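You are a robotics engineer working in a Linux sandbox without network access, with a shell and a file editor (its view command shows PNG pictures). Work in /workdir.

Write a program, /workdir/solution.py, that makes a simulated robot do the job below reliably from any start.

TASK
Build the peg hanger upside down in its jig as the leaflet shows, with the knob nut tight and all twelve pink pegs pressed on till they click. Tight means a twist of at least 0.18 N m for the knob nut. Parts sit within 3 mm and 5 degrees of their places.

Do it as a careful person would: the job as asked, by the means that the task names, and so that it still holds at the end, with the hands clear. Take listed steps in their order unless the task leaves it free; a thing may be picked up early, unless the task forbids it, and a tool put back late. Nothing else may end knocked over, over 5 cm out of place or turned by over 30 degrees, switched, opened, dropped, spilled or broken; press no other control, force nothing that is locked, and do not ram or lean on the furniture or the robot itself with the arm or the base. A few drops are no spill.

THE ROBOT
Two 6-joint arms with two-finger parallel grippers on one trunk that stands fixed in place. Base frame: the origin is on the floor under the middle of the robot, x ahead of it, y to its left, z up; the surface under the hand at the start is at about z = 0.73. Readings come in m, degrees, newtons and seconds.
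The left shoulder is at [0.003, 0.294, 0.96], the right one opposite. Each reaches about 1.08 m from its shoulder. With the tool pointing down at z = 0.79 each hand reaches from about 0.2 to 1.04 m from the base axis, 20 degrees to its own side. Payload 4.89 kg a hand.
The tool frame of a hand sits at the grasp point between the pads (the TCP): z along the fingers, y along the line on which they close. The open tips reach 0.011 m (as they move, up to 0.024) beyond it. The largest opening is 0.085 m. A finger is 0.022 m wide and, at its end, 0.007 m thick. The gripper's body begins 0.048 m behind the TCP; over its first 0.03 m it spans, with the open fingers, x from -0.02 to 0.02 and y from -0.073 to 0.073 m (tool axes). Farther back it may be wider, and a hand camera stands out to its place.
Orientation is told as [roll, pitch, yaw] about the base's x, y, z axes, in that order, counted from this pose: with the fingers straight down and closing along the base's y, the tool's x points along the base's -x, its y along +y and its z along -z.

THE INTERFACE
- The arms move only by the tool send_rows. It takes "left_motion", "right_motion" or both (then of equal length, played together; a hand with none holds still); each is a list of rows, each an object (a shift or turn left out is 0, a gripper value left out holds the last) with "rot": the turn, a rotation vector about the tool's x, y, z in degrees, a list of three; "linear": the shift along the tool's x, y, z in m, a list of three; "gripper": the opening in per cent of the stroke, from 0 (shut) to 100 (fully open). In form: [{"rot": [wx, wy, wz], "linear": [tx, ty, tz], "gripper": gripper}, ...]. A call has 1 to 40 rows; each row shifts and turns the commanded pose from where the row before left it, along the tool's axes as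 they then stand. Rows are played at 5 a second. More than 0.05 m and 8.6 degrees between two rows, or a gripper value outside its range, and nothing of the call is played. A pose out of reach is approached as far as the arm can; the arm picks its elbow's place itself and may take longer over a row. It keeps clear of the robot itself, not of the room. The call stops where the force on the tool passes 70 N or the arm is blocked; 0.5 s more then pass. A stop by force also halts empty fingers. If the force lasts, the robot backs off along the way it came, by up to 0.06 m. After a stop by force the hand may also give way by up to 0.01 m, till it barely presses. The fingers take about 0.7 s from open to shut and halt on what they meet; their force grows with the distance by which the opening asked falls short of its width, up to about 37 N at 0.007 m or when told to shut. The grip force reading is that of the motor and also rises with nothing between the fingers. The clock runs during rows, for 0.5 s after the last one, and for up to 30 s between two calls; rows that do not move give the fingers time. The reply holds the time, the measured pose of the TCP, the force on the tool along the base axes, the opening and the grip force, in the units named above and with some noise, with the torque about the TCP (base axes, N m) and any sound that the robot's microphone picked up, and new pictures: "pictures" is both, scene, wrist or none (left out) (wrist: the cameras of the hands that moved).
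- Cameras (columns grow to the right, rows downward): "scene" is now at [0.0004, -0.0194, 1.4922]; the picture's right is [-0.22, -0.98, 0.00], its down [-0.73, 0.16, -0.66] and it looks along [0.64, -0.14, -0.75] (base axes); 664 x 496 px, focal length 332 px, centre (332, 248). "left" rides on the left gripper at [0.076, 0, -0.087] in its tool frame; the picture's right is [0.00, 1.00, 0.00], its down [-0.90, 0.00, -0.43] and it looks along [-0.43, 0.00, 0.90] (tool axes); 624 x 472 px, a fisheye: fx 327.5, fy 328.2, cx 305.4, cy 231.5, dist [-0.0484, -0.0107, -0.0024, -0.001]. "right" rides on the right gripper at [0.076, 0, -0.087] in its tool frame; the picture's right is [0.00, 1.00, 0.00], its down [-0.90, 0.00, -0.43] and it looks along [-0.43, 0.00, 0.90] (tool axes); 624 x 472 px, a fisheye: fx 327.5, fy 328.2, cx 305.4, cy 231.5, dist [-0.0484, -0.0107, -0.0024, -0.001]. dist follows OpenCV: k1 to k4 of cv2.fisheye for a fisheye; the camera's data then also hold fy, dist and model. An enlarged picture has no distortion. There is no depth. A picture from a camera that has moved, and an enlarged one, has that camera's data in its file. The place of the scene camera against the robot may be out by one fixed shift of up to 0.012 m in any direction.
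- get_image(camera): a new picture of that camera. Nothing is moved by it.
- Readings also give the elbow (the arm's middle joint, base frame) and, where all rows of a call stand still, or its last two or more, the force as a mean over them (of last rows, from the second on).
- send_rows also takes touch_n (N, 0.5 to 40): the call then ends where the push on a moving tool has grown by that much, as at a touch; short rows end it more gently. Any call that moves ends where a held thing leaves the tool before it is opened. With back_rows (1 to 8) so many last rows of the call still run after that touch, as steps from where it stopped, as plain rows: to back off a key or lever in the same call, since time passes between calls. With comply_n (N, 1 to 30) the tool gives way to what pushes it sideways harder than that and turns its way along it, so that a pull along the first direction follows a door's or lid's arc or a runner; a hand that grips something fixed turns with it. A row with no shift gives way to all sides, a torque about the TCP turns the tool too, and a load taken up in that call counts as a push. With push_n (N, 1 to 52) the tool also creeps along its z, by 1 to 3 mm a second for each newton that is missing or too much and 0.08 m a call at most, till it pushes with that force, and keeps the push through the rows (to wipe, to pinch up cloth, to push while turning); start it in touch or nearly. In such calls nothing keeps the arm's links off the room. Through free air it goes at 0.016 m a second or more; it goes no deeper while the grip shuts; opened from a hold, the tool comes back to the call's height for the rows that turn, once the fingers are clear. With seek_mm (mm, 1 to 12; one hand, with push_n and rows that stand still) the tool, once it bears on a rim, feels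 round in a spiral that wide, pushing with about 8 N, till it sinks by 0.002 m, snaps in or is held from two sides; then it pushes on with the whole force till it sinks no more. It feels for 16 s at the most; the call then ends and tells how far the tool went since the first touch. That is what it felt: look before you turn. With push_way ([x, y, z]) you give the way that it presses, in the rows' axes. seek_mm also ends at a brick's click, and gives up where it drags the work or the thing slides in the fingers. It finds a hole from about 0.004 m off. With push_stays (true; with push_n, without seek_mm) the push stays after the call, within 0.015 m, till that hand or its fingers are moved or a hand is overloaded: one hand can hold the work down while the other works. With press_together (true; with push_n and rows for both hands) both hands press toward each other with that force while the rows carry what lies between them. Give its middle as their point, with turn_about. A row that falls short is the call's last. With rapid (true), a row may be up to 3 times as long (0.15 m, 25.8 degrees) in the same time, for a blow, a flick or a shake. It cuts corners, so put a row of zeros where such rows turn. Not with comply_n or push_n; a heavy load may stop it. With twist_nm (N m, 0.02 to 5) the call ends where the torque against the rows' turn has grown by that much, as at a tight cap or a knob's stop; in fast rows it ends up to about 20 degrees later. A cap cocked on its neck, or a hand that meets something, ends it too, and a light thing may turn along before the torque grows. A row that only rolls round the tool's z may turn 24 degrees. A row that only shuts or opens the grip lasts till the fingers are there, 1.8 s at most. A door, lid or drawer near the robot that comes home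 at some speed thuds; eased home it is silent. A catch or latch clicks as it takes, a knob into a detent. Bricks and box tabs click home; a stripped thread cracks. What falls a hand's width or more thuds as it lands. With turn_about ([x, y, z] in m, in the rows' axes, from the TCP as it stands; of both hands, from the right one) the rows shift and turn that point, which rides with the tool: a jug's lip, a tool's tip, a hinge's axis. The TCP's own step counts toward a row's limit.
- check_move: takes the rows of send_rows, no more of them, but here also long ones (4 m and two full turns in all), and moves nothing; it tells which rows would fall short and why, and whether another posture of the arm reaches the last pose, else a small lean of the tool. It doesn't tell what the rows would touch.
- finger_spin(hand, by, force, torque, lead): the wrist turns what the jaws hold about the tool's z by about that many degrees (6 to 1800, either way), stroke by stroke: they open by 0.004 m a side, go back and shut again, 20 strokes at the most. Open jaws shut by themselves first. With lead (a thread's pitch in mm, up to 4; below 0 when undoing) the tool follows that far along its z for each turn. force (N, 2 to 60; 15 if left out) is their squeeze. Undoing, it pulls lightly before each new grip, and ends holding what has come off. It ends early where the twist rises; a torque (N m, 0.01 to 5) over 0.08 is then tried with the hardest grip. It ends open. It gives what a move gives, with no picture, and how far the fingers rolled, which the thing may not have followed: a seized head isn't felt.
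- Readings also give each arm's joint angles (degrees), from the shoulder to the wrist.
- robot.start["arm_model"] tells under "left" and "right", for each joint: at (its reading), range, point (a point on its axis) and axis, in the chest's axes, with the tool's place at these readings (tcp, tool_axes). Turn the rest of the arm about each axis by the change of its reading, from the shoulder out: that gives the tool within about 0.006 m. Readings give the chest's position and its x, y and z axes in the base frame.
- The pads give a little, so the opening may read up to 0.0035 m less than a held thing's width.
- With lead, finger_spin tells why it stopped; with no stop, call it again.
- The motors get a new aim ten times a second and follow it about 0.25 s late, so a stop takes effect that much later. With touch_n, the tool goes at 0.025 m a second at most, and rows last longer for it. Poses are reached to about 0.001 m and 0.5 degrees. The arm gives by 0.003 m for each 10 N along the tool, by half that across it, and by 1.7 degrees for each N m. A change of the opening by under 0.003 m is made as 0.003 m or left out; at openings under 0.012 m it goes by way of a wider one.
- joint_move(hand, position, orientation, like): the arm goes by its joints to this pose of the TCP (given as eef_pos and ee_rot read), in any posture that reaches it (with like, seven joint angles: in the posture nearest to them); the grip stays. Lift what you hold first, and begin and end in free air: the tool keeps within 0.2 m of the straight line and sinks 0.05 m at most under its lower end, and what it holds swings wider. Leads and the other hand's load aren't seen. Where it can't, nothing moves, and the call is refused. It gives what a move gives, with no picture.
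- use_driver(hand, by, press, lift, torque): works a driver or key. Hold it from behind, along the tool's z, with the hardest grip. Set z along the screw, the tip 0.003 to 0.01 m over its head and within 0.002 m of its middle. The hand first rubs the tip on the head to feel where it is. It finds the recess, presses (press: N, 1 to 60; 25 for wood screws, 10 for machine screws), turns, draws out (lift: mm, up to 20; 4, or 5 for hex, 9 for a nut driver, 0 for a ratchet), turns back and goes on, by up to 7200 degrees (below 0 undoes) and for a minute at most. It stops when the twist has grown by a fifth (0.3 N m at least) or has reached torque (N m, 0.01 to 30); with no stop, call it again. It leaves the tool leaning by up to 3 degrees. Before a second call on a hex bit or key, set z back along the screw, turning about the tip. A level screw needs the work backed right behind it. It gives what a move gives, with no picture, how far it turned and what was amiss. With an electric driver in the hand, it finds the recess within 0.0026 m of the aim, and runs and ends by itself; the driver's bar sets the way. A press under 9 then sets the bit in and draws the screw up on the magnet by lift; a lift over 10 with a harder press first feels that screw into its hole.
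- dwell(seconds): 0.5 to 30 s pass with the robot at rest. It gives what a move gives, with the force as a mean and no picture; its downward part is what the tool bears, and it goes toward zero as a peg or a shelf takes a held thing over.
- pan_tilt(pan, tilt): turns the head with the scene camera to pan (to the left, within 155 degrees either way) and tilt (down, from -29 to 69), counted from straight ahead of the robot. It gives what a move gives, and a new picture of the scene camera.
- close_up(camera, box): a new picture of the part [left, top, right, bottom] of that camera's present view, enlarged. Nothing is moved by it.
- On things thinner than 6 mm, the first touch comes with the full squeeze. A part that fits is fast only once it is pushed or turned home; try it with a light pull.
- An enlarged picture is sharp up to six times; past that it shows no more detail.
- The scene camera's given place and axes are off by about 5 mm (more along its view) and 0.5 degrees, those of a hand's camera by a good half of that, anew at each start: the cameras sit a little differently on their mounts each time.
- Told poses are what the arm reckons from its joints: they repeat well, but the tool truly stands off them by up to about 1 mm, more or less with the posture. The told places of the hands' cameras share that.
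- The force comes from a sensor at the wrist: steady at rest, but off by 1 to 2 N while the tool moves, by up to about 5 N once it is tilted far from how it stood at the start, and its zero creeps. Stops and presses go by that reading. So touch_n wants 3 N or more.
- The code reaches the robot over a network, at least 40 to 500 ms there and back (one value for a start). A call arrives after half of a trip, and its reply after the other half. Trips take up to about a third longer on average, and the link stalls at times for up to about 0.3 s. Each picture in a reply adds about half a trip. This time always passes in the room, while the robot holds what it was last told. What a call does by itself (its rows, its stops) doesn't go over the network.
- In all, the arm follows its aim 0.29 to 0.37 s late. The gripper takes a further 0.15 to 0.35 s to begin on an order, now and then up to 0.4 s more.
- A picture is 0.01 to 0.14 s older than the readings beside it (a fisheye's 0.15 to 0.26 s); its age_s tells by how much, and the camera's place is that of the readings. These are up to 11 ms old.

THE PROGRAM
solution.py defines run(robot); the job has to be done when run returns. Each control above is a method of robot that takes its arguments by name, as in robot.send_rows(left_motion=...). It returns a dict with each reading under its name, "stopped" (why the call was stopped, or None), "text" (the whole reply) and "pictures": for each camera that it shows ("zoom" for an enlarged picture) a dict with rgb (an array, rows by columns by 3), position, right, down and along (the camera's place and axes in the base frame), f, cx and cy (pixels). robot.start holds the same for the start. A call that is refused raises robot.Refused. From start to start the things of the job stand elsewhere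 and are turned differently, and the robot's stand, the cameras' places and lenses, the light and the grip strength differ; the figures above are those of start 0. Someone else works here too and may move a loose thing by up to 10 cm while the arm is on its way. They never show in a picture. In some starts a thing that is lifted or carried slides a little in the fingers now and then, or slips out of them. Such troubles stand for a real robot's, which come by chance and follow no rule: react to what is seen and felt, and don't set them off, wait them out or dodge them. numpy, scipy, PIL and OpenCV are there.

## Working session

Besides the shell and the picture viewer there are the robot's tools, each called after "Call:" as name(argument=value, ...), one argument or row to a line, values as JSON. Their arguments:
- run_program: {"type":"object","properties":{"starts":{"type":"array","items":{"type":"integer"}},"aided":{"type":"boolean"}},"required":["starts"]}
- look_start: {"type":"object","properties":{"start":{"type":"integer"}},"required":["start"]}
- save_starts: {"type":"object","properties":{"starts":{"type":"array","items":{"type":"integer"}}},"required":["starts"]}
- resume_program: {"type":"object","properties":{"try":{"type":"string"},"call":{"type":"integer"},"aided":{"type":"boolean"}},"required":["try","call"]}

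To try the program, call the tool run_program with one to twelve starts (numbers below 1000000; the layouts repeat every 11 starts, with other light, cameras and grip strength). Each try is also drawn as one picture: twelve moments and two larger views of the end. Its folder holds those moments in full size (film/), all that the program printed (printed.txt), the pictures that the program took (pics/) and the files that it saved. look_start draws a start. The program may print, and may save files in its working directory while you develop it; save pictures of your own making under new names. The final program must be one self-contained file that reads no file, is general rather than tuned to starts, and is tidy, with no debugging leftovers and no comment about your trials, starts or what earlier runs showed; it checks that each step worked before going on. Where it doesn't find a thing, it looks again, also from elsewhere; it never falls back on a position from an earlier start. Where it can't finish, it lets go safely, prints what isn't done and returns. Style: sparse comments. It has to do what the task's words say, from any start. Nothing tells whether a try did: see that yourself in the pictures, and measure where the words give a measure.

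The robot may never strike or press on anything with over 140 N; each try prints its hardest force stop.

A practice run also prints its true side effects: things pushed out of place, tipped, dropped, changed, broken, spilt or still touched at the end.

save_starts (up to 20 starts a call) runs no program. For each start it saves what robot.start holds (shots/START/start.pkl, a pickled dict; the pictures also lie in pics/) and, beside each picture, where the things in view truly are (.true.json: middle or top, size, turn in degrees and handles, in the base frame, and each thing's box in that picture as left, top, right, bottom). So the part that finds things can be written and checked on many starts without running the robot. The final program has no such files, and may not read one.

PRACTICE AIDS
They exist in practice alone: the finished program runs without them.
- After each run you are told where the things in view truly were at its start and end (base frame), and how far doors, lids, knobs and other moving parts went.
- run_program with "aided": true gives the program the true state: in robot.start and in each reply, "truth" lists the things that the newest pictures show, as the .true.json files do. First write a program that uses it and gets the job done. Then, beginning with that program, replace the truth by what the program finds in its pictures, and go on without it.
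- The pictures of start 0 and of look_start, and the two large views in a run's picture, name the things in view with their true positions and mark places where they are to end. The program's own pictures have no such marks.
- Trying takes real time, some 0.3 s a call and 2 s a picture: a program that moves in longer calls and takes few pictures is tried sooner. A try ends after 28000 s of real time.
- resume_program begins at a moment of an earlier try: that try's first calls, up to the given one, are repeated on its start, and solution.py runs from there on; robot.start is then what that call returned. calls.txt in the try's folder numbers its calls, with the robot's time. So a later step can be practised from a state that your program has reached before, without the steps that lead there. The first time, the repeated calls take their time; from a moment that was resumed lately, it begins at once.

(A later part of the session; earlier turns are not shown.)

Call:
run_program(
  starts=[67,68,69,70,71,72,73,74,75,76,77],
)

```text
start 67: the program ran to its end; ended at 1268 s after 530 calls; force stops 0; side effects: none; picture: runs/038_start67/film.png
truly, at the start (base frame, m): hanger arm middle [0.393, 0.079, 0.739], turned -2.0 degrees; hanger arm middle [0.467, 0.023, 0.739], turned 5.0 degrees; hanger arm middle [0.436, 0.213, 0.739], turned 19.0 degrees; hanger arm middle [0.702, 0.051, 0.739], turned 21.0 degrees; hanger arm middle [0.588, 0.143, 0.739], turned 10.0 degrees; hanger arm middle [0.65, 0.223, 0.739], turned -29.0 degrees; hub cover middle [0.382, -0.293, 0.738], turned -86.0 degrees; knob nut middle [0.435, -0.49, 0.738], turned -67.0 degrees; hanger peg middle [0.5, -0.343, 0.771], turned -90.0 degrees; hanger peg middle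 [0.5, -0.389, 0.771], turned -90.0 degrees; hanger peg middle [0.5, -0.435, 0.771], turned -90.0 degrees; hanger peg middle [0.5, -0.481, 0.771], turned -90.0 degrees; hanger peg middle [0.57, -0.343, 0.771], turned -90.0 degrees; hanger peg middle [0.57, -0.389, 0.771], turned -90.0 degrees; hanger peg middle [0.57, -0.435, 0.771], turned -90.0 degrees; hanger peg middle [0.57, -0.481, 0.771], turned -90.0 degrees
truly, at the end (base frame, m): hanger arm middle [0.594, -0.183, 0.819], turned -30.0 degrees; hanger arm middle [0.52, -0.055, 0.819], turned 90.0 degrees; hanger arm middle [0.594, -0.098, 0.819], turned 30.0 degrees; hanger arm middle [0.52, -0.225, 0.819], turned -90.0 degrees; hanger arm middle [0.447, -0.182, 0.819], turned -150.0 degrees; hanger arm middle [0.447, -0.097, 0.819], turned 151.0 degrees; hub cover middle [0.52, -0.14, 0.83], turned -59.0 degrees; knob nut middle [0.52, -0.14, 0.847], turned -61.0 degrees; hanger peg middle [0.52, -0.052, 0.853], turned -89.0 degrees; hanger peg middle [0.64, -0.071, 0.853], turned -150.0 degrees; hanger peg middle [0.597, -0.184, 0.853], turned -30.0 degrees; hanger peg middle [0.401, -0.209, 0.853], turned 30.0 degrees; hanger peg middle [0.444, -0.096, 0.853], turned -30.0 degrees; hanger peg middle [0.597, -0.096, 0.853], turned 30.0 degrees; hanger peg middle [0.52, -0.002, 0.853], turned -90.0 degrees; hanger peg middle [0.64, -0.209, 0.853], turned 151.0 degrees
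Trying again: the arm slipped out of the fingers.
Trying again: the peg slipped out of the fingers.
Trying again: the peg slipped out of the fingers.
Trying again: the peg slipped out of the fingers.
The hanger is built.

start 68: the program ran to its end; ended at 916 s after 380 calls; force stops 0; side effects: none; picture: runs/038_start68/film.png
truly, at the start (base frame, m): hanger arm middle [0.414, 0.019, 0.739], turned 3.0 degrees; hanger arm middle [0.429, 0.121, 0.739], turned -24.0 degrees; hanger arm middle [0.385, 0.214, 0.739], turned 8.0 degrees; hanger arm middle [0.662, 0.061, 0.739], turned 10.0 degrees; hanger arm middle [0.636, 0.106, 0.739], turned 0.0 degrees; hanger arm middle [0.614, 0.164, 0.739], turned 16.0 degrees; hub cover middle [0.383, -0.334, 0.738], turned -117.0 degrees; knob nut middle [0.43, -0.486, 0.738], turned -95.0 degrees; hanger peg middle [0.5, -0.343, 0.771], turned -90.0 degrees; hanger peg middle [0.5, -0.389, 0.771], turned -90.0 degrees; hanger peg middle [0.5, -0.435, 0.771], turned -90.0 degrees; hanger peg middle [0.5, -0.481, 0.771], turned -90.0 degrees; hanger peg middle [0.57, -0.343, 0.771], turned -90.0 degrees; hanger peg middle [0.57, -0.389, 0.771], turned -90.0 degrees; hanger peg middle [0.57, -0.435, 0.771], turned -90.0 degrees; hanger peg middle [0.57, -0.481, 0.771], turned -90.0 degrees
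truly, at the end (base frame, m): hanger arm middle [0.447, -0.098, 0.819], turned 150.0 degrees; hanger arm middle [0.447, -0.182, 0.819], turned -149.0 degrees; hanger arm middle [0.52, -0.055, 0.819], turned 90.0 degrees; hanger arm middle [0.52, -0.225, 0.819], turned -89.0 degrees; hanger arm middle [0.594, -0.183, 0.819], turned -29.0 degrees; hanger arm middle [0.594, -0.098, 0.819], turned 31.0 degrees; hub cover middle [0.519, -0.14, 0.83], turned -97.0 degrees; knob nut middle [0.52, -0.14, 0.847], turned -87.0 degrees; hanger peg middle [0.52, -0.052, 0.853], turned -90.0 degrees; hanger peg middle [0.596, -0.097, 0.853], turned 30.0 degrees; hanger peg middle [0.52, -0.002, 0.853], turned -90.0 degrees; hanger peg middle [0.64, -0.209, 0.853], turned -29.0 degrees; hanger peg middle [0.445, -0.096, 0.853], turned -29.0 degrees; hanger peg middle [0.597, -0.184, 0.853], turned -29.0 degrees; hanger peg middle [0.401, -0.071, 0.853], turned -30.0 degrees; hanger peg middle [0.401, -0.209, 0.853], turned 31.0 degrees
Trying again: the arm slipped out of the fingers.
The hanger is built.

start 69: the program ran to its end; ended at 946 s after 385 calls; force stops 0; side effects: none; picture: runs/038_start69/film.png
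truly, at the start (base frame, m): hanger arm middle [0.393, 0.046, 0.739], turned -6.0 degrees; hanger arm middle [0.406, 0.111, 0.739], turned 17.0 degrees; hanger arm middle [0.392, 0.2, 0.739], turned -3.0 degrees; hanger arm middle [0.668, 0.061, 0.739], turned 9.0 degrees; hanger arm middle [0.642, 0.15, 0.739], turned 3.0 degrees; hanger arm middle [0.568, 0.223, 0.739], turned 24.0 degrees; hub cover middle [0.402, -0.303, 0.738], turned -82.0 degrees; knob nut middle [0.34, -0.497, 0.738], turned -56.0 degrees; hanger peg middle [0.5, -0.343, 0.771], turned -90.0 degrees; hanger peg middle [0.5, -0.389, 0.771], turned -90.0 degrees; hanger peg middle [0.5, -0.435, 0.771], turned -90.0 degrees; hanger peg middle [0.5, -0.481, 0.771], turned -90.0 degrees; hanger peg middle [0.57, -0.343, 0.771], turned -90.0 degrees; hanger peg middle [0.57, -0.389, 0.771], turned -90.0 degrees; hanger peg middle [0.57, -0.435, 0.771], turned -90.0 degrees; hanger peg middle [0.57, -0.481, 0.771], turned -90.0 degrees
truly, at the end (base frame, m): hanger arm middle [0.594, -0.183, 0.819], turned -29.0 degrees; hanger arm middle [0.52, -0.226, 0.819], turned -89.0 degrees; hanger arm middle [0.594, -0.098, 0.819], turned 30.0 degrees; hanger arm middle [0.52, -0.055, 0.819], turned 91.0 degrees; hanger arm middle [0.447, -0.183, 0.819], turned -150.0 degrees; hanger arm middle [0.447, -0.098, 0.819], turned 150.0 degrees; hub cover middle [0.52, -0.141, 0.83], turned -68.0 degrees; knob nut middle [0.52, -0.14, 0.847], turned -27.0 degrees; hanger peg middle [0.52, -0.052, 0.853], turned -89.0 degrees; hanger peg middle [0.597, -0.096, 0.853], turned 31.0 degrees; hanger peg middle [0.52, -0.002, 0.853], turned -89.0 degrees; hanger peg middle [0.401, -0.209, 0.853], turned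 30.0 degrees; hanger peg middle [0.445, -0.096, 0.853], turned -29.0 degrees; hanger peg middle [0.597, -0.184, 0.853], turned -29.0 degrees; hanger peg middle [0.401, -0.072, 0.853], turned -30.0 degrees; hanger peg middle [0.521, -0.279, 0.853], turned -90.0 degrees
Trying again: the arm was not recognised in the fingers.
The hanger is built.

start 70: the program ran to its end; ended at 1355 s after 513 calls; force stops 0; side effects: none; picture: runs/038_start70/film.png
truly, at the start (base frame, m): hanger arm middle [0.563, -0.023, 0.739], turned 0.0 degrees; hanger arm middle [0.463, 0.051, 0.739], turned 5.0 degrees; hanger arm middle [0.452, 0.184, 0.739], turned 1.0 degrees; hanger arm middle [0.727, 0.0, 0.739], turned 1.0 degrees; hanger arm middle [0.64, 0.064, 0.739], turned -5.0 degrees; hanger arm middle [0.609, 0.187, 0.739], turned 8.0 degrees; hub cover middle [0.452, -0.374, 0.738], turned -84.0 degrees; knob nut middle [0.441, -0.516, 0.738], turned -58.0 degrees; hanger peg middle [0.55, -0.393, 0.771], turned -90.0 degrees; hanger peg middle [0.55, -0.439, 0.771], turned -90.0 degrees; hanger peg middle [0.55, -0.485, 0.771], turned -90.0 degrees; hanger peg middle [0.55, -0.531, 0.771], turned -90.0 degrees; hanger peg middle [0.62, -0.393, 0.771], turned -90.0 degrees; hanger peg middle [0.62, -0.439, 0.771], turned -90.0 degrees; hanger peg middle [0.62, -0.485, 0.771], turned -90.0 degrees; hanger peg middle [0.62, -0.531, 0.771], turned -90.0 degrees
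truly, at the end (base frame, m): hanger arm middle [0.497, -0.148, 0.819], turned 150.0 degrees; hanger arm middle [0.644, -0.232, 0.819], turned -30.0 degrees; hanger arm middle [0.57, -0.105, 0.819], turned 91.0 degrees; hanger arm middle [0.57, -0.275, 0.819], turned -89.0 degrees; hanger arm middle [0.497, -0.232, 0.819], turned -149.0 degrees; hanger arm middle [0.644, -0.148, 0.819], turned 30.0 degrees; hub cover middle [0.57, -0.19, 0.83], turned -62.0 degrees; knob nut middle [0.57, -0.19, 0.847], turned -36.0 degrees; hanger peg middle [0.57, -0.102, 0.853], turned -89.0 degrees; hanger peg middle [0.647, -0.146, 0.853], turned 30.0 degrees; hanger peg middle [0.57, -0.052, 0.853], turned -90.0 degrees; hanger peg middle [0.69, -0.259, 0.853], turned -30.0 degrees; hanger peg middle [0.494, -0.146, 0.853], turned -30.0 degrees; hanger peg middle [0.57, -0.278, 0.853], turned 90.0 degrees; hanger peg middle [0.451, -0.122, 0.853], turned -30.0 degrees; hanger peg middle [0.451, -0.259, 0.853], turned -150.0 degrees
Trying again: the arm was not gripped.
Trying again: the peg slipped out of the fingers.
Trying again: the peg slipped out of the fingers.
The hanger is built.

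start 71: the program ran to its end; ended at 1121 s after 477 calls; force stops 0; side effects: none; picture: runs/038_start71/film.png
truly, at the start (base frame, m): hanger arm middle [0.398, 0.006, 0.739], turned 14.0 degrees; hanger arm middle [0.422, 0.081, 0.739], turned -5.0 degrees; hanger arm middle [0.403, 0.166, 0.739], turned -31.0 degrees; hanger arm middle [0.659, 0.045, 0.739], turned 24.0 degrees; hanger arm middle [0.685, 0.133, 0.739], turned -1.0 degrees; hanger arm middle [0.569, 0.202, 0.739], turned -8.0 degrees; hub cover middle [0.386, -0.36, 0.738], turned -97.0 degrees; knob nut middle [0.396, -0.451, 0.738], turned -82.0 degrees; hanger peg middle [0.5, -0.343, 0.771], turned -90.0 degrees; hanger peg middle [0.5, -0.389, 0.771], turned -90.0 degrees; hanger peg middle [0.5, -0.435, 0.771], turned -90.0 degrees; hanger peg middle [0.5, -0.481, 0.771], turned -90.0 degrees; hanger peg middle [0.57, -0.343, 0.771], turned -90.0 degrees; hanger peg middle [0.57, -0.389, 0.771], turned -90.0 degrees; hanger peg middle [0.57, -0.435, 0.771], turned -90.0 degrees; hanger peg middle [0.57, -0.481, 0.771], turned -90.0 degrees
truly, at the end (base frame, m): hanger arm middle [0.52, -0.056, 0.819], turned 91.0 degrees; hanger arm middle [0.446, -0.097, 0.819], turned 151.0 degrees; hanger arm middle [0.594, -0.183, 0.819], turned -29.0 degrees; hanger arm middle [0.52, -0.225, 0.819], turned -89.0 degrees; hanger arm middle [0.447, -0.183, 0.819], turned -149.0 degrees; hanger arm middle [0.594, -0.098, 0.819], turned 30.0 degrees; hub cover middle [0.52, -0.141, 0.83], turned -96.0 degrees; knob nut middle [0.52, -0.14, 0.847], turned -60.0 degrees; hanger peg middle [0.52, -0.053, 0.853], turned -89.0 degrees; hanger peg middle [0.597, -0.096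, 0.853], turned 30.0 degrees; hanger peg middle [0.519, -0.003, 0.853], turned -90.0 degrees; hanger peg middle [0.401, -0.209, 0.853], turned 30.0 degrees; hanger peg middle [0.444, -0.096, 0.853], turned -29.0 degrees; hanger peg middle [0.597, -0.184, 0.853], turned -30.0 degrees; hanger peg middle [0.4, -0.071, 0.853], turned -29.0 degrees; hanger peg middle [0.64, -0.209, 0.853], turned -29.0 degrees
Trying again: the arm is not where it was.
Trying again: the peg slipped out of the fingers.
Trying again: the peg slipped out of the fingers.
The hanger is built.

start 72: the program ran to its end; ended at 533 s after 205 calls; force stops 0; side effects: none; picture: runs/038_start72/film.png
truly, at the start (base frame, m): hanger arm middle [0.385, -0.01, 0.739], turned -4.0 degrees; hanger arm middle [0.379, 0.076, 0.739], turned 15.0 degrees; hanger arm middle [0.426, 0.226, 0.739], turned 10.0 degrees; hanger arm middle [0.686, 0.026, 0.739], turned -7.0 degrees; hanger arm middle [0.551, 0.096, 0.739], turned -10.0 degrees; hanger arm middle [0.685, 0.15, 0.739], turned -7.0 degrees; hub cover middle [0.369, -0.344, 0.738], turned -88.0 degrees; knob nut middle [0.376, -0.457, 0.738], turned -114.0 degrees; hanger peg middle [0.5, -0.343, 0.771], turned -90.0 degrees; hanger peg middle [0.5, -0.389, 0.771], turned -90.0 degrees; hanger peg middle [0.5, -0.435, 0.771], turned -90.0 degrees; hanger peg middle [0.5, -0.481, 0.771], turned -90.0 degrees; hanger peg middle [0.57, -0.343, 0.771], turned -90.0 degrees; hanger peg middle [0.57, -0.389, 0.771], turned -90.0 degrees; hanger peg middle [0.57, -0.435, 0.771], turned -90.0 degrees; hanger peg middle [0.57, -0.481, 0.771], turned -90.0 degrees
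truly, at the end (base frame, m): hanger arm middle [0.52, -0.056, 0.819], turned 90.0 degrees; hanger arm middle [0.594, -0.098, 0.819], turned 30.0 degrees; hanger arm middle [0.426, 0.226, 0.739], turned 10.0 degrees; hanger arm middle [0.52, -0.225, 0.819], turned -90.0 degrees; hanger arm middle [0.594, -0.183, 0.819], turned -30.0 degrees; hanger arm middle [0.446, -0.182, 0.819], turned -150.0 degrees; hub cover middle [0.369, -0.344, 0.738], turned -88.0 degrees; knob nut middle [0.376, -0.457, 0.738], turned -114.0 degrees; hanger peg middle [0.5, -0.343, 0.771], turned -90.0 degrees; hanger peg middle [0.5, -0.389, 0.771], turned -90.0 degrees; hanger peg middle [0.5, -0.435, 0.771], turned -90.0 degrees; hanger peg middle [0.5, -0.481, 0.771], turned -90.0 degrees; hanger peg middle [0.57, -0.343, 0.771], turned -90.0 degrees; hanger peg middle [0.57, -0.389, 0.771], turned -90.0 degrees; hanger peg middle [0.57, -0.435, 0.771], turned -90.0 degrees; hanger peg middle [0.57, -0.481, 0.771], turned -90.0 degrees
Trying again: no way was found to take the arm.
Trying again: no way was found to take the arm.
Trying again: no way was found to take the arm.
Trying again: no way was found to take the arm.
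Trying again: no way was found to take the arm.
Trying again: no way was found to take the arm.
Trying again: no way was found to take the arm.
Trying again: no way was found to take the arm.
Trying again: no way was found to take the arm.
Trying again: no way was found to take the arm.
Trying again: no way was found to take the arm.
Trying again: no way was found to take the arm.
Trying again: no way was found to take the arm.
Trying again: no way was found to take the arm.
Trying again: no way was found to take the arm.
Trying again: no way was found to take the arm.
Not finished: too many tries with the arm failed. Left to do: fit 1 x arm, fit 1 x cover, fit 1 x knob nut, fit 12 x peg, tighten the knob nut.

start 73: the program ran to its end; ended at 1018 s after 364 calls; force stops 0; side effects: none; picture: runs/038_start73/film.png
truly, at the start (base frame, m): hanger arm middle [0.409, 0.059, 0.739], turned 1.0 degrees; hanger arm middle [0.403, 0.142, 0.739], turned -1.0 degrees; hanger arm middle [0.397, 0.194, 0.739], turned -1.0 degrees; hanger arm middle [0.567, 0.068, 0.739], turned -13.0 degrees; hanger arm middle [0.611, 0.129, 0.739], turned 7.0 degrees; hanger arm middle [0.556, 0.201, 0.739], turned -24.0 degrees; hub cover middle [0.419, -0.309, 0.738], turned -99.0 degrees; knob nut middle [0.339, -0.472, 0.738], turned -88.0 degrees; hanger peg middle [0.5, -0.343, 0.771], turned -90.0 degrees; hanger peg middle [0.5, -0.389, 0.771], turned -90.0 degrees; hanger peg middle [0.5, -0.435, 0.771], turned -90.0 degrees; hanger peg middle [0.5, -0.481, 0.771], turned -90.0 degrees; hanger peg middle [0.57, -0.343, 0.771], turned -90.0 degrees; hanger peg middle [0.57, -0.389, 0.771], turned -90.0 degrees; hanger peg middle [0.57, -0.435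, 0.771], turned -90.0 degrees; hanger peg middle [0.57, -0.481, 0.771], turned -90.0 degrees
truly, at the end (base frame, m): hanger arm middle [0.594, -0.182, 0.819], turned -30.0 degrees; hanger arm middle [0.593, -0.097, 0.819], turned 31.0 degrees; hanger arm middle [0.52, -0.054, 0.819], turned 91.0 degrees; hanger arm middle [0.447, -0.097, 0.819], turned 150.0 degrees; hanger arm middle [0.52, -0.225, 0.819], turned -89.0 degrees; hanger arm middle [0.447, -0.182, 0.819], turned -150.0 degrees; hub cover middle [0.52, -0.139, 0.83], turned -68.0 degrees; knob nut middle [0.52, -0.14, 0.847], turned -56.0 degrees; hanger peg middle [0.52, -0.051, 0.853], turned -89.0 degrees; hanger peg middle [0.596, -0.096, 0.853], turned 30.0 degrees; hanger peg middle [0.52, -0.001, 0.853], turned -90.0 degrees; hanger peg middle [0.64, -0.209, 0.853], turned -30.0 degrees; hanger peg middle [0.444, -0.096, 0.853], turned -30.0 degrees; hanger peg middle [0.596, -0.184, 0.853], turned -30.0 degrees; hanger peg middle [0.401, -0.071, 0.853], turned -30.0 degrees; hanger peg middle [0.402, -0.209, 0.853], turned 30.0 degrees
The hanger is built.

start 74: the program ran to its end; ended at 965 s after 370 calls; force stops 0; side effects: none; picture: runs/038_start74/film.png
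truly, at the start (base frame, m): hanger arm middle [0.381, 0.047, 0.739], turned 11.0 degrees; hanger arm middle [0.386, 0.141, 0.739], turned 6.0 degrees; hanger arm middle [0.466, 0.231, 0.739], turned -2.0 degrees; hanger arm middle [0.653, 0.064, 0.739], turned 19.0 degrees; hanger arm middle [0.599, 0.144, 0.739], turned 12.0 degrees; hanger arm middle [0.631, 0.197, 0.739], turned 2.0 degrees; hub cover middle [0.392, -0.357, 0.738], turned -86.0 degrees; knob nut middle [0.386, -0.491, 0.738], turned -87.0 degrees; hanger peg middle [0.5, -0.343, 0.771], turned -90.0 degrees; hanger peg middle [0.5, -0.389, 0.771], turned -90.0 degrees; hanger peg middle [0.5, -0.435, 0.771], turned -90.0 degrees; hanger peg middle [0.5, -0.481, 0.771], turned -90.0 degrees; hanger peg middle [0.57, -0.343, 0.771], turned -90.0 degrees; hanger peg middle [0.57, -0.389, 0.771], turned -90.0 degrees; hanger peg middle [0.57, -0.435, 0.771], turned -90.0 degrees; hanger peg middle [0.57, -0.481, 0.771], turned -90.0 degrees
truly, at the end (base frame, m): hanger arm middle [0.594, -0.182, 0.819], turned -30.0 degrees; hanger arm middle [0.594, -0.098, 0.819], turned 30.0 degrees; hanger arm middle [0.521, -0.055, 0.819], turned 90.0 degrees; hanger arm middle [0.52, -0.225, 0.819], turned -90.0 degrees; hanger arm middle [0.447, -0.182, 0.819], turned -149.0 degrees; hanger arm middle [0.446, -0.097, 0.819], turned 150.0 degrees; hub cover middle [0.521, -0.14, 0.83], turned -53.0 degrees; knob nut middle [0.52, -0.14, 0.847], turned -58.0 degrees; hanger peg middle [0.521, -0.052, 0.853], turned -90.0 degrees; hanger peg middle [0.597, -0.096, 0.853], turned 30.0 degrees; hanger peg middle [0.52, -0.002, 0.853], turned -90.0 degrees; hanger peg middle [0.64, -0.209, 0.853], turned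 -30.0 degrees; hanger peg middle [0.444, -0.096, 0.853], turned -29.0 degrees; hanger peg middle [0.597, -0.184, 0.853], turned -30.0 degrees; hanger peg middle [0.4, -0.071, 0.853], turned -30.0 degrees; hanger peg middle [0.402, -0.209, 0.853], turned 30.0 degrees
The hanger is built.

start 75: the program ran to its end; ended at 1728 s after 672 calls; force stops 0; side effects: none; picture: runs/038_start75/film.png
truly, at the start (base frame, m): hanger arm middle [0.411, 0.06, 0.739], turned -9.0 degrees; hanger arm middle [0.404, 0.135, 0.739], turned 21.0 degrees; hanger arm middle [0.537, 0.234, 0.739], turned 6.0 degrees; hanger arm middle [0.581, 0.065, 0.739], turned 5.0 degrees; hanger arm middle [0.611, 0.117, 0.739], turned 7.0 degrees; hanger arm middle [0.641, 0.169, 0.739], turned -5.0 degrees; hub cover middle [0.412, -0.319, 0.738], turned -92.0 degrees; knob nut middle [0.43, -0.425, 0.738], turned -67.0 degrees; hanger peg middle [0.5, -0.343, 0.771], turned -90.0 degrees; hanger peg middle [0.5, -0.389, 0.771], turned -90.0 degrees; hanger peg middle [0.5, -0.435, 0.771], turned -90.0 degrees; hanger peg middle [0.5, -0.481, 0.771], turned -90.0 degrees; hanger peg middle [0.57, -0.343, 0.771], turned -90.0 degrees; hanger peg middle [0.57, -0.389, 0.771], turned -90.0 degrees; hanger peg middle [0.57, -0.435, 0.771], turned -90.0 degrees; hanger peg middle [0.57, -0.481, 0.771], turned -90.0 degrees
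truly, at the end (base frame, m): hanger arm middle [0.594, -0.183, 0.819], turned -29.0 degrees; hanger arm middle [0.594, -0.098, 0.819], turned 31.0 degrees; hanger arm middle [0.447, -0.097, 0.819], turned 150.0 degrees; hanger arm middle [0.52, -0.055, 0.819], turned 91.0 degrees; hanger arm middle [0.52, -0.225, 0.819], turned -90.0 degrees; hanger arm middle [0.447, -0.182, 0.819], turned -149.0 degrees; hub cover middle [0.521, -0.141, 0.83], turned -69.0 degrees; knob nut middle [0.52, -0.14, 0.847], turned -56.0 degrees; hanger peg middle [0.52, -0.052, 0.853], turned -90.0 degrees; hanger peg middle [0.597, -0.096, 0.853], turned 30.0 degrees; hanger peg middle [0.52, -0.002, 0.853], turned -90.0 degrees; hanger peg middle [0.64, -0.071, 0.853], turned 30.0 degrees; hanger peg middle [0.444, -0.096, 0.853], turned -27.0 degrees; hanger peg middle [0.597, -0.184, 0.853], turned -30.0 degrees; hanger peg middle [0.401, -0.071, 0.853], turned -29.0 degrees; hanger peg middle [0.641, -0.209, 0.853], turned 150.0 degrees
Trying again: the peg slipped out of the fingers.
Trying again: the peg slipped out of the fingers.
Trying again: the peg slipped out of the fingers.
Trying again: the peg was not gripped.
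Trying again: no way was found to take the peg.
Trying again: no way was found to take the peg.
Trying again: no way was found to take the peg.
Trying again: no way was found to take the peg.
Trying again: no way was found to take the peg.
Trying again: no way was found to take the peg.
Trying again: no way was found to take the peg.
Trying again: no way was found to take the peg.
Trying again: no way was found to take the peg.
Trying again: no way was found to take the peg.
Trying again: no way was found to take the peg.
Trying again: no way was found to take the peg.
Trying again: no way was found to take the peg.
Trying again: no way was found to take the peg.
Trying again: no way was found to take the peg.
Trying again: no way was found to take the peg.
Not finished: too many tries with the peg failed. Left to do: fit 2 x peg.

start 76: the program ran to its end; ended at 895 s after 381 calls; force stops 0; side effects: none; picture: runs/038_start76/film.png
truly, at the start (base frame, m): hanger arm middle [0.417, 0.035, 0.739], turned -11.0 degrees; hanger arm middle [0.401, 0.113, 0.739], turned 20.0 degrees; hanger arm middle [0.419, 0.213, 0.739], turned -3.0 degrees; hanger arm middle [0.663, 0.038, 0.739], turned -21.0 degrees; hanger arm middle [0.632, 0.13, 0.739], turned 22.0 degrees; hanger arm middle [0.587, 0.218, 0.739], turned 29.0 degrees; hub cover middle [0.384, -0.388, 0.738], turned -79.0 degrees; knob nut middle [0.442, -0.495, 0.738], turned -62.0 degrees; hanger peg middle [0.5, -0.343, 0.771], turned -90.0 degrees; hanger peg middle [0.5, -0.389, 0.771], turned -90.0 degrees; hanger peg middle [0.5, -0.435, 0.771], turned -90.0 degrees; hanger peg middle [0.5, -0.481, 0.771], turned -90.0 degrees; hanger peg middle [0.57, -0.343, 0.771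], turned -90.0 degrees; hanger peg middle [0.57, -0.389, 0.771], turned -90.0 degrees; hanger peg middle [0.57, -0.435, 0.771], turned -90.0 degrees; hanger peg middle [0.57, -0.481, 0.771], turned -90.0 degrees
truly, at the end (base frame, m): hanger arm middle [0.52, -0.055, 0.819], turned 90.0 degrees; hanger arm middle [0.594, -0.098, 0.819], turned 30.0 degrees; hanger arm middle [0.447, -0.183, 0.819], turned -149.0 degrees; hanger arm middle [0.594, -0.183, 0.819], turned -29.0 degrees; hanger arm middle [0.52, -0.225, 0.819], turned -89.0 degrees; hanger arm middle [0.446, -0.097, 0.819], turned 150.0 degrees; hub cover middle [0.52, -0.14, 0.83], turned -38.0 degrees; knob nut middle [0.52, -0.14, 0.847], turned -61.0 degrees; hanger peg middle [0.52, -0.052, 0.853], turned -90.0 degrees; hanger peg middle [0.596, -0.097, 0.853], turned 30.0 degrees; hanger peg middle [0.52, -0.002, 0.853], turned -89.0 degrees; hanger peg middle [0.401, -0.21, 0.853], turned 30.0 degrees; hanger peg middle [0.444, -0.096, 0.853], turned -30.0 degrees; hanger peg middle [0.596, -0.184, 0.853], turned -29.0 degrees; hanger peg middle [0.4, -0.071, 0.853], turned -29.0 degrees; hanger peg middle [0.64, -0.208, 0.853], turned 150.0 degrees
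Trying again: the arm was not gripped.
The hanger is built.

start 77: the program ran to its end; ended at 963 s after 367 calls; force stops 0; side effects: none; picture: runs/038_start77/film.png
truly, at the start (base frame, m): hanger arm middle [0.394, 0.041, 0.739], turned -21.0 degrees; hanger arm middle [0.423, 0.141, 0.739], turned -8.0 degrees; hanger arm middle [0.435, 0.232, 0.739], turned 15.0 degrees; hanger arm middle [0.573, 0.032, 0.739], turned 8.0 degrees; hanger arm middle [0.686, 0.133, 0.739], turned 23.0 degrees; hanger arm middle [0.641, 0.224, 0.739], turned 19.0 degrees; hub cover middle [0.371, -0.33, 0.738], turned -73.0 degrees; knob nut middle [0.374, -0.518, 0.738], turned -118.0 degrees; hanger peg middle [0.5, -0.343, 0.771], turned -90.0 degrees; hanger peg middle [0.5, -0.389, 0.771], turned -90.0 degrees; hanger peg middle [0.5, -0.435, 0.771], turned -90.0 degrees; hanger peg middle [0.5, -0.481, 0.771], turned -90.0 degrees; hanger peg middle [0.57, -0.343, 0.771], turned -90.0 degrees; hanger peg middle [0.57, -0.389, 0.771], turned -90.0 degrees; hanger peg middle [0.57, -0.435, 0.771], turned -90.0 degrees; hanger peg middle [0.57, -0.481, 0.771], turned -90.0 degrees
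truly, at the end (base frame, m): hanger arm middle [0.594, -0.183, 0.819], turned -30.0 degrees; hanger arm middle [0.52, -0.225, 0.819], turned -90.0 degrees; hanger arm middle [0.594, -0.098, 0.819], turned 30.0 degrees; hanger arm middle [0.52, -0.055, 0.819], turned 91.0 degrees; hanger arm middle [0.447, -0.182, 0.819], turned -150.0 degrees; hanger arm middle [0.447, -0.098, 0.819], turned 151.0 degrees; hub cover middle [0.521, -0.14, 0.83], turned 14.0 degrees; knob nut middle [0.52, -0.14, 0.847], turned -87.0 degrees; hanger peg middle [0.52, -0.052, 0.853], turned -89.0 degrees; hanger peg middle [0.597, -0.096, 0.853], turned 30.0 degrees; hanger peg middle [0.52, -0.002, 0.853], turned -90.0 degrees; hanger peg middle [0.64, -0.209, 0.853], turned -30.0 degrees; hanger peg middle [0.444, -0.096, 0.853], turned -29.0 degrees; hanger peg middle [0.597, -0.184, 0.853], turned -30.0 degrees; hanger peg middle [0.401, -0.072, 0.853], turned -29.0 degrees; hanger peg middle [0.401, -0.209, 0.853], turned 30.0 degrees
The hanger is built.
```

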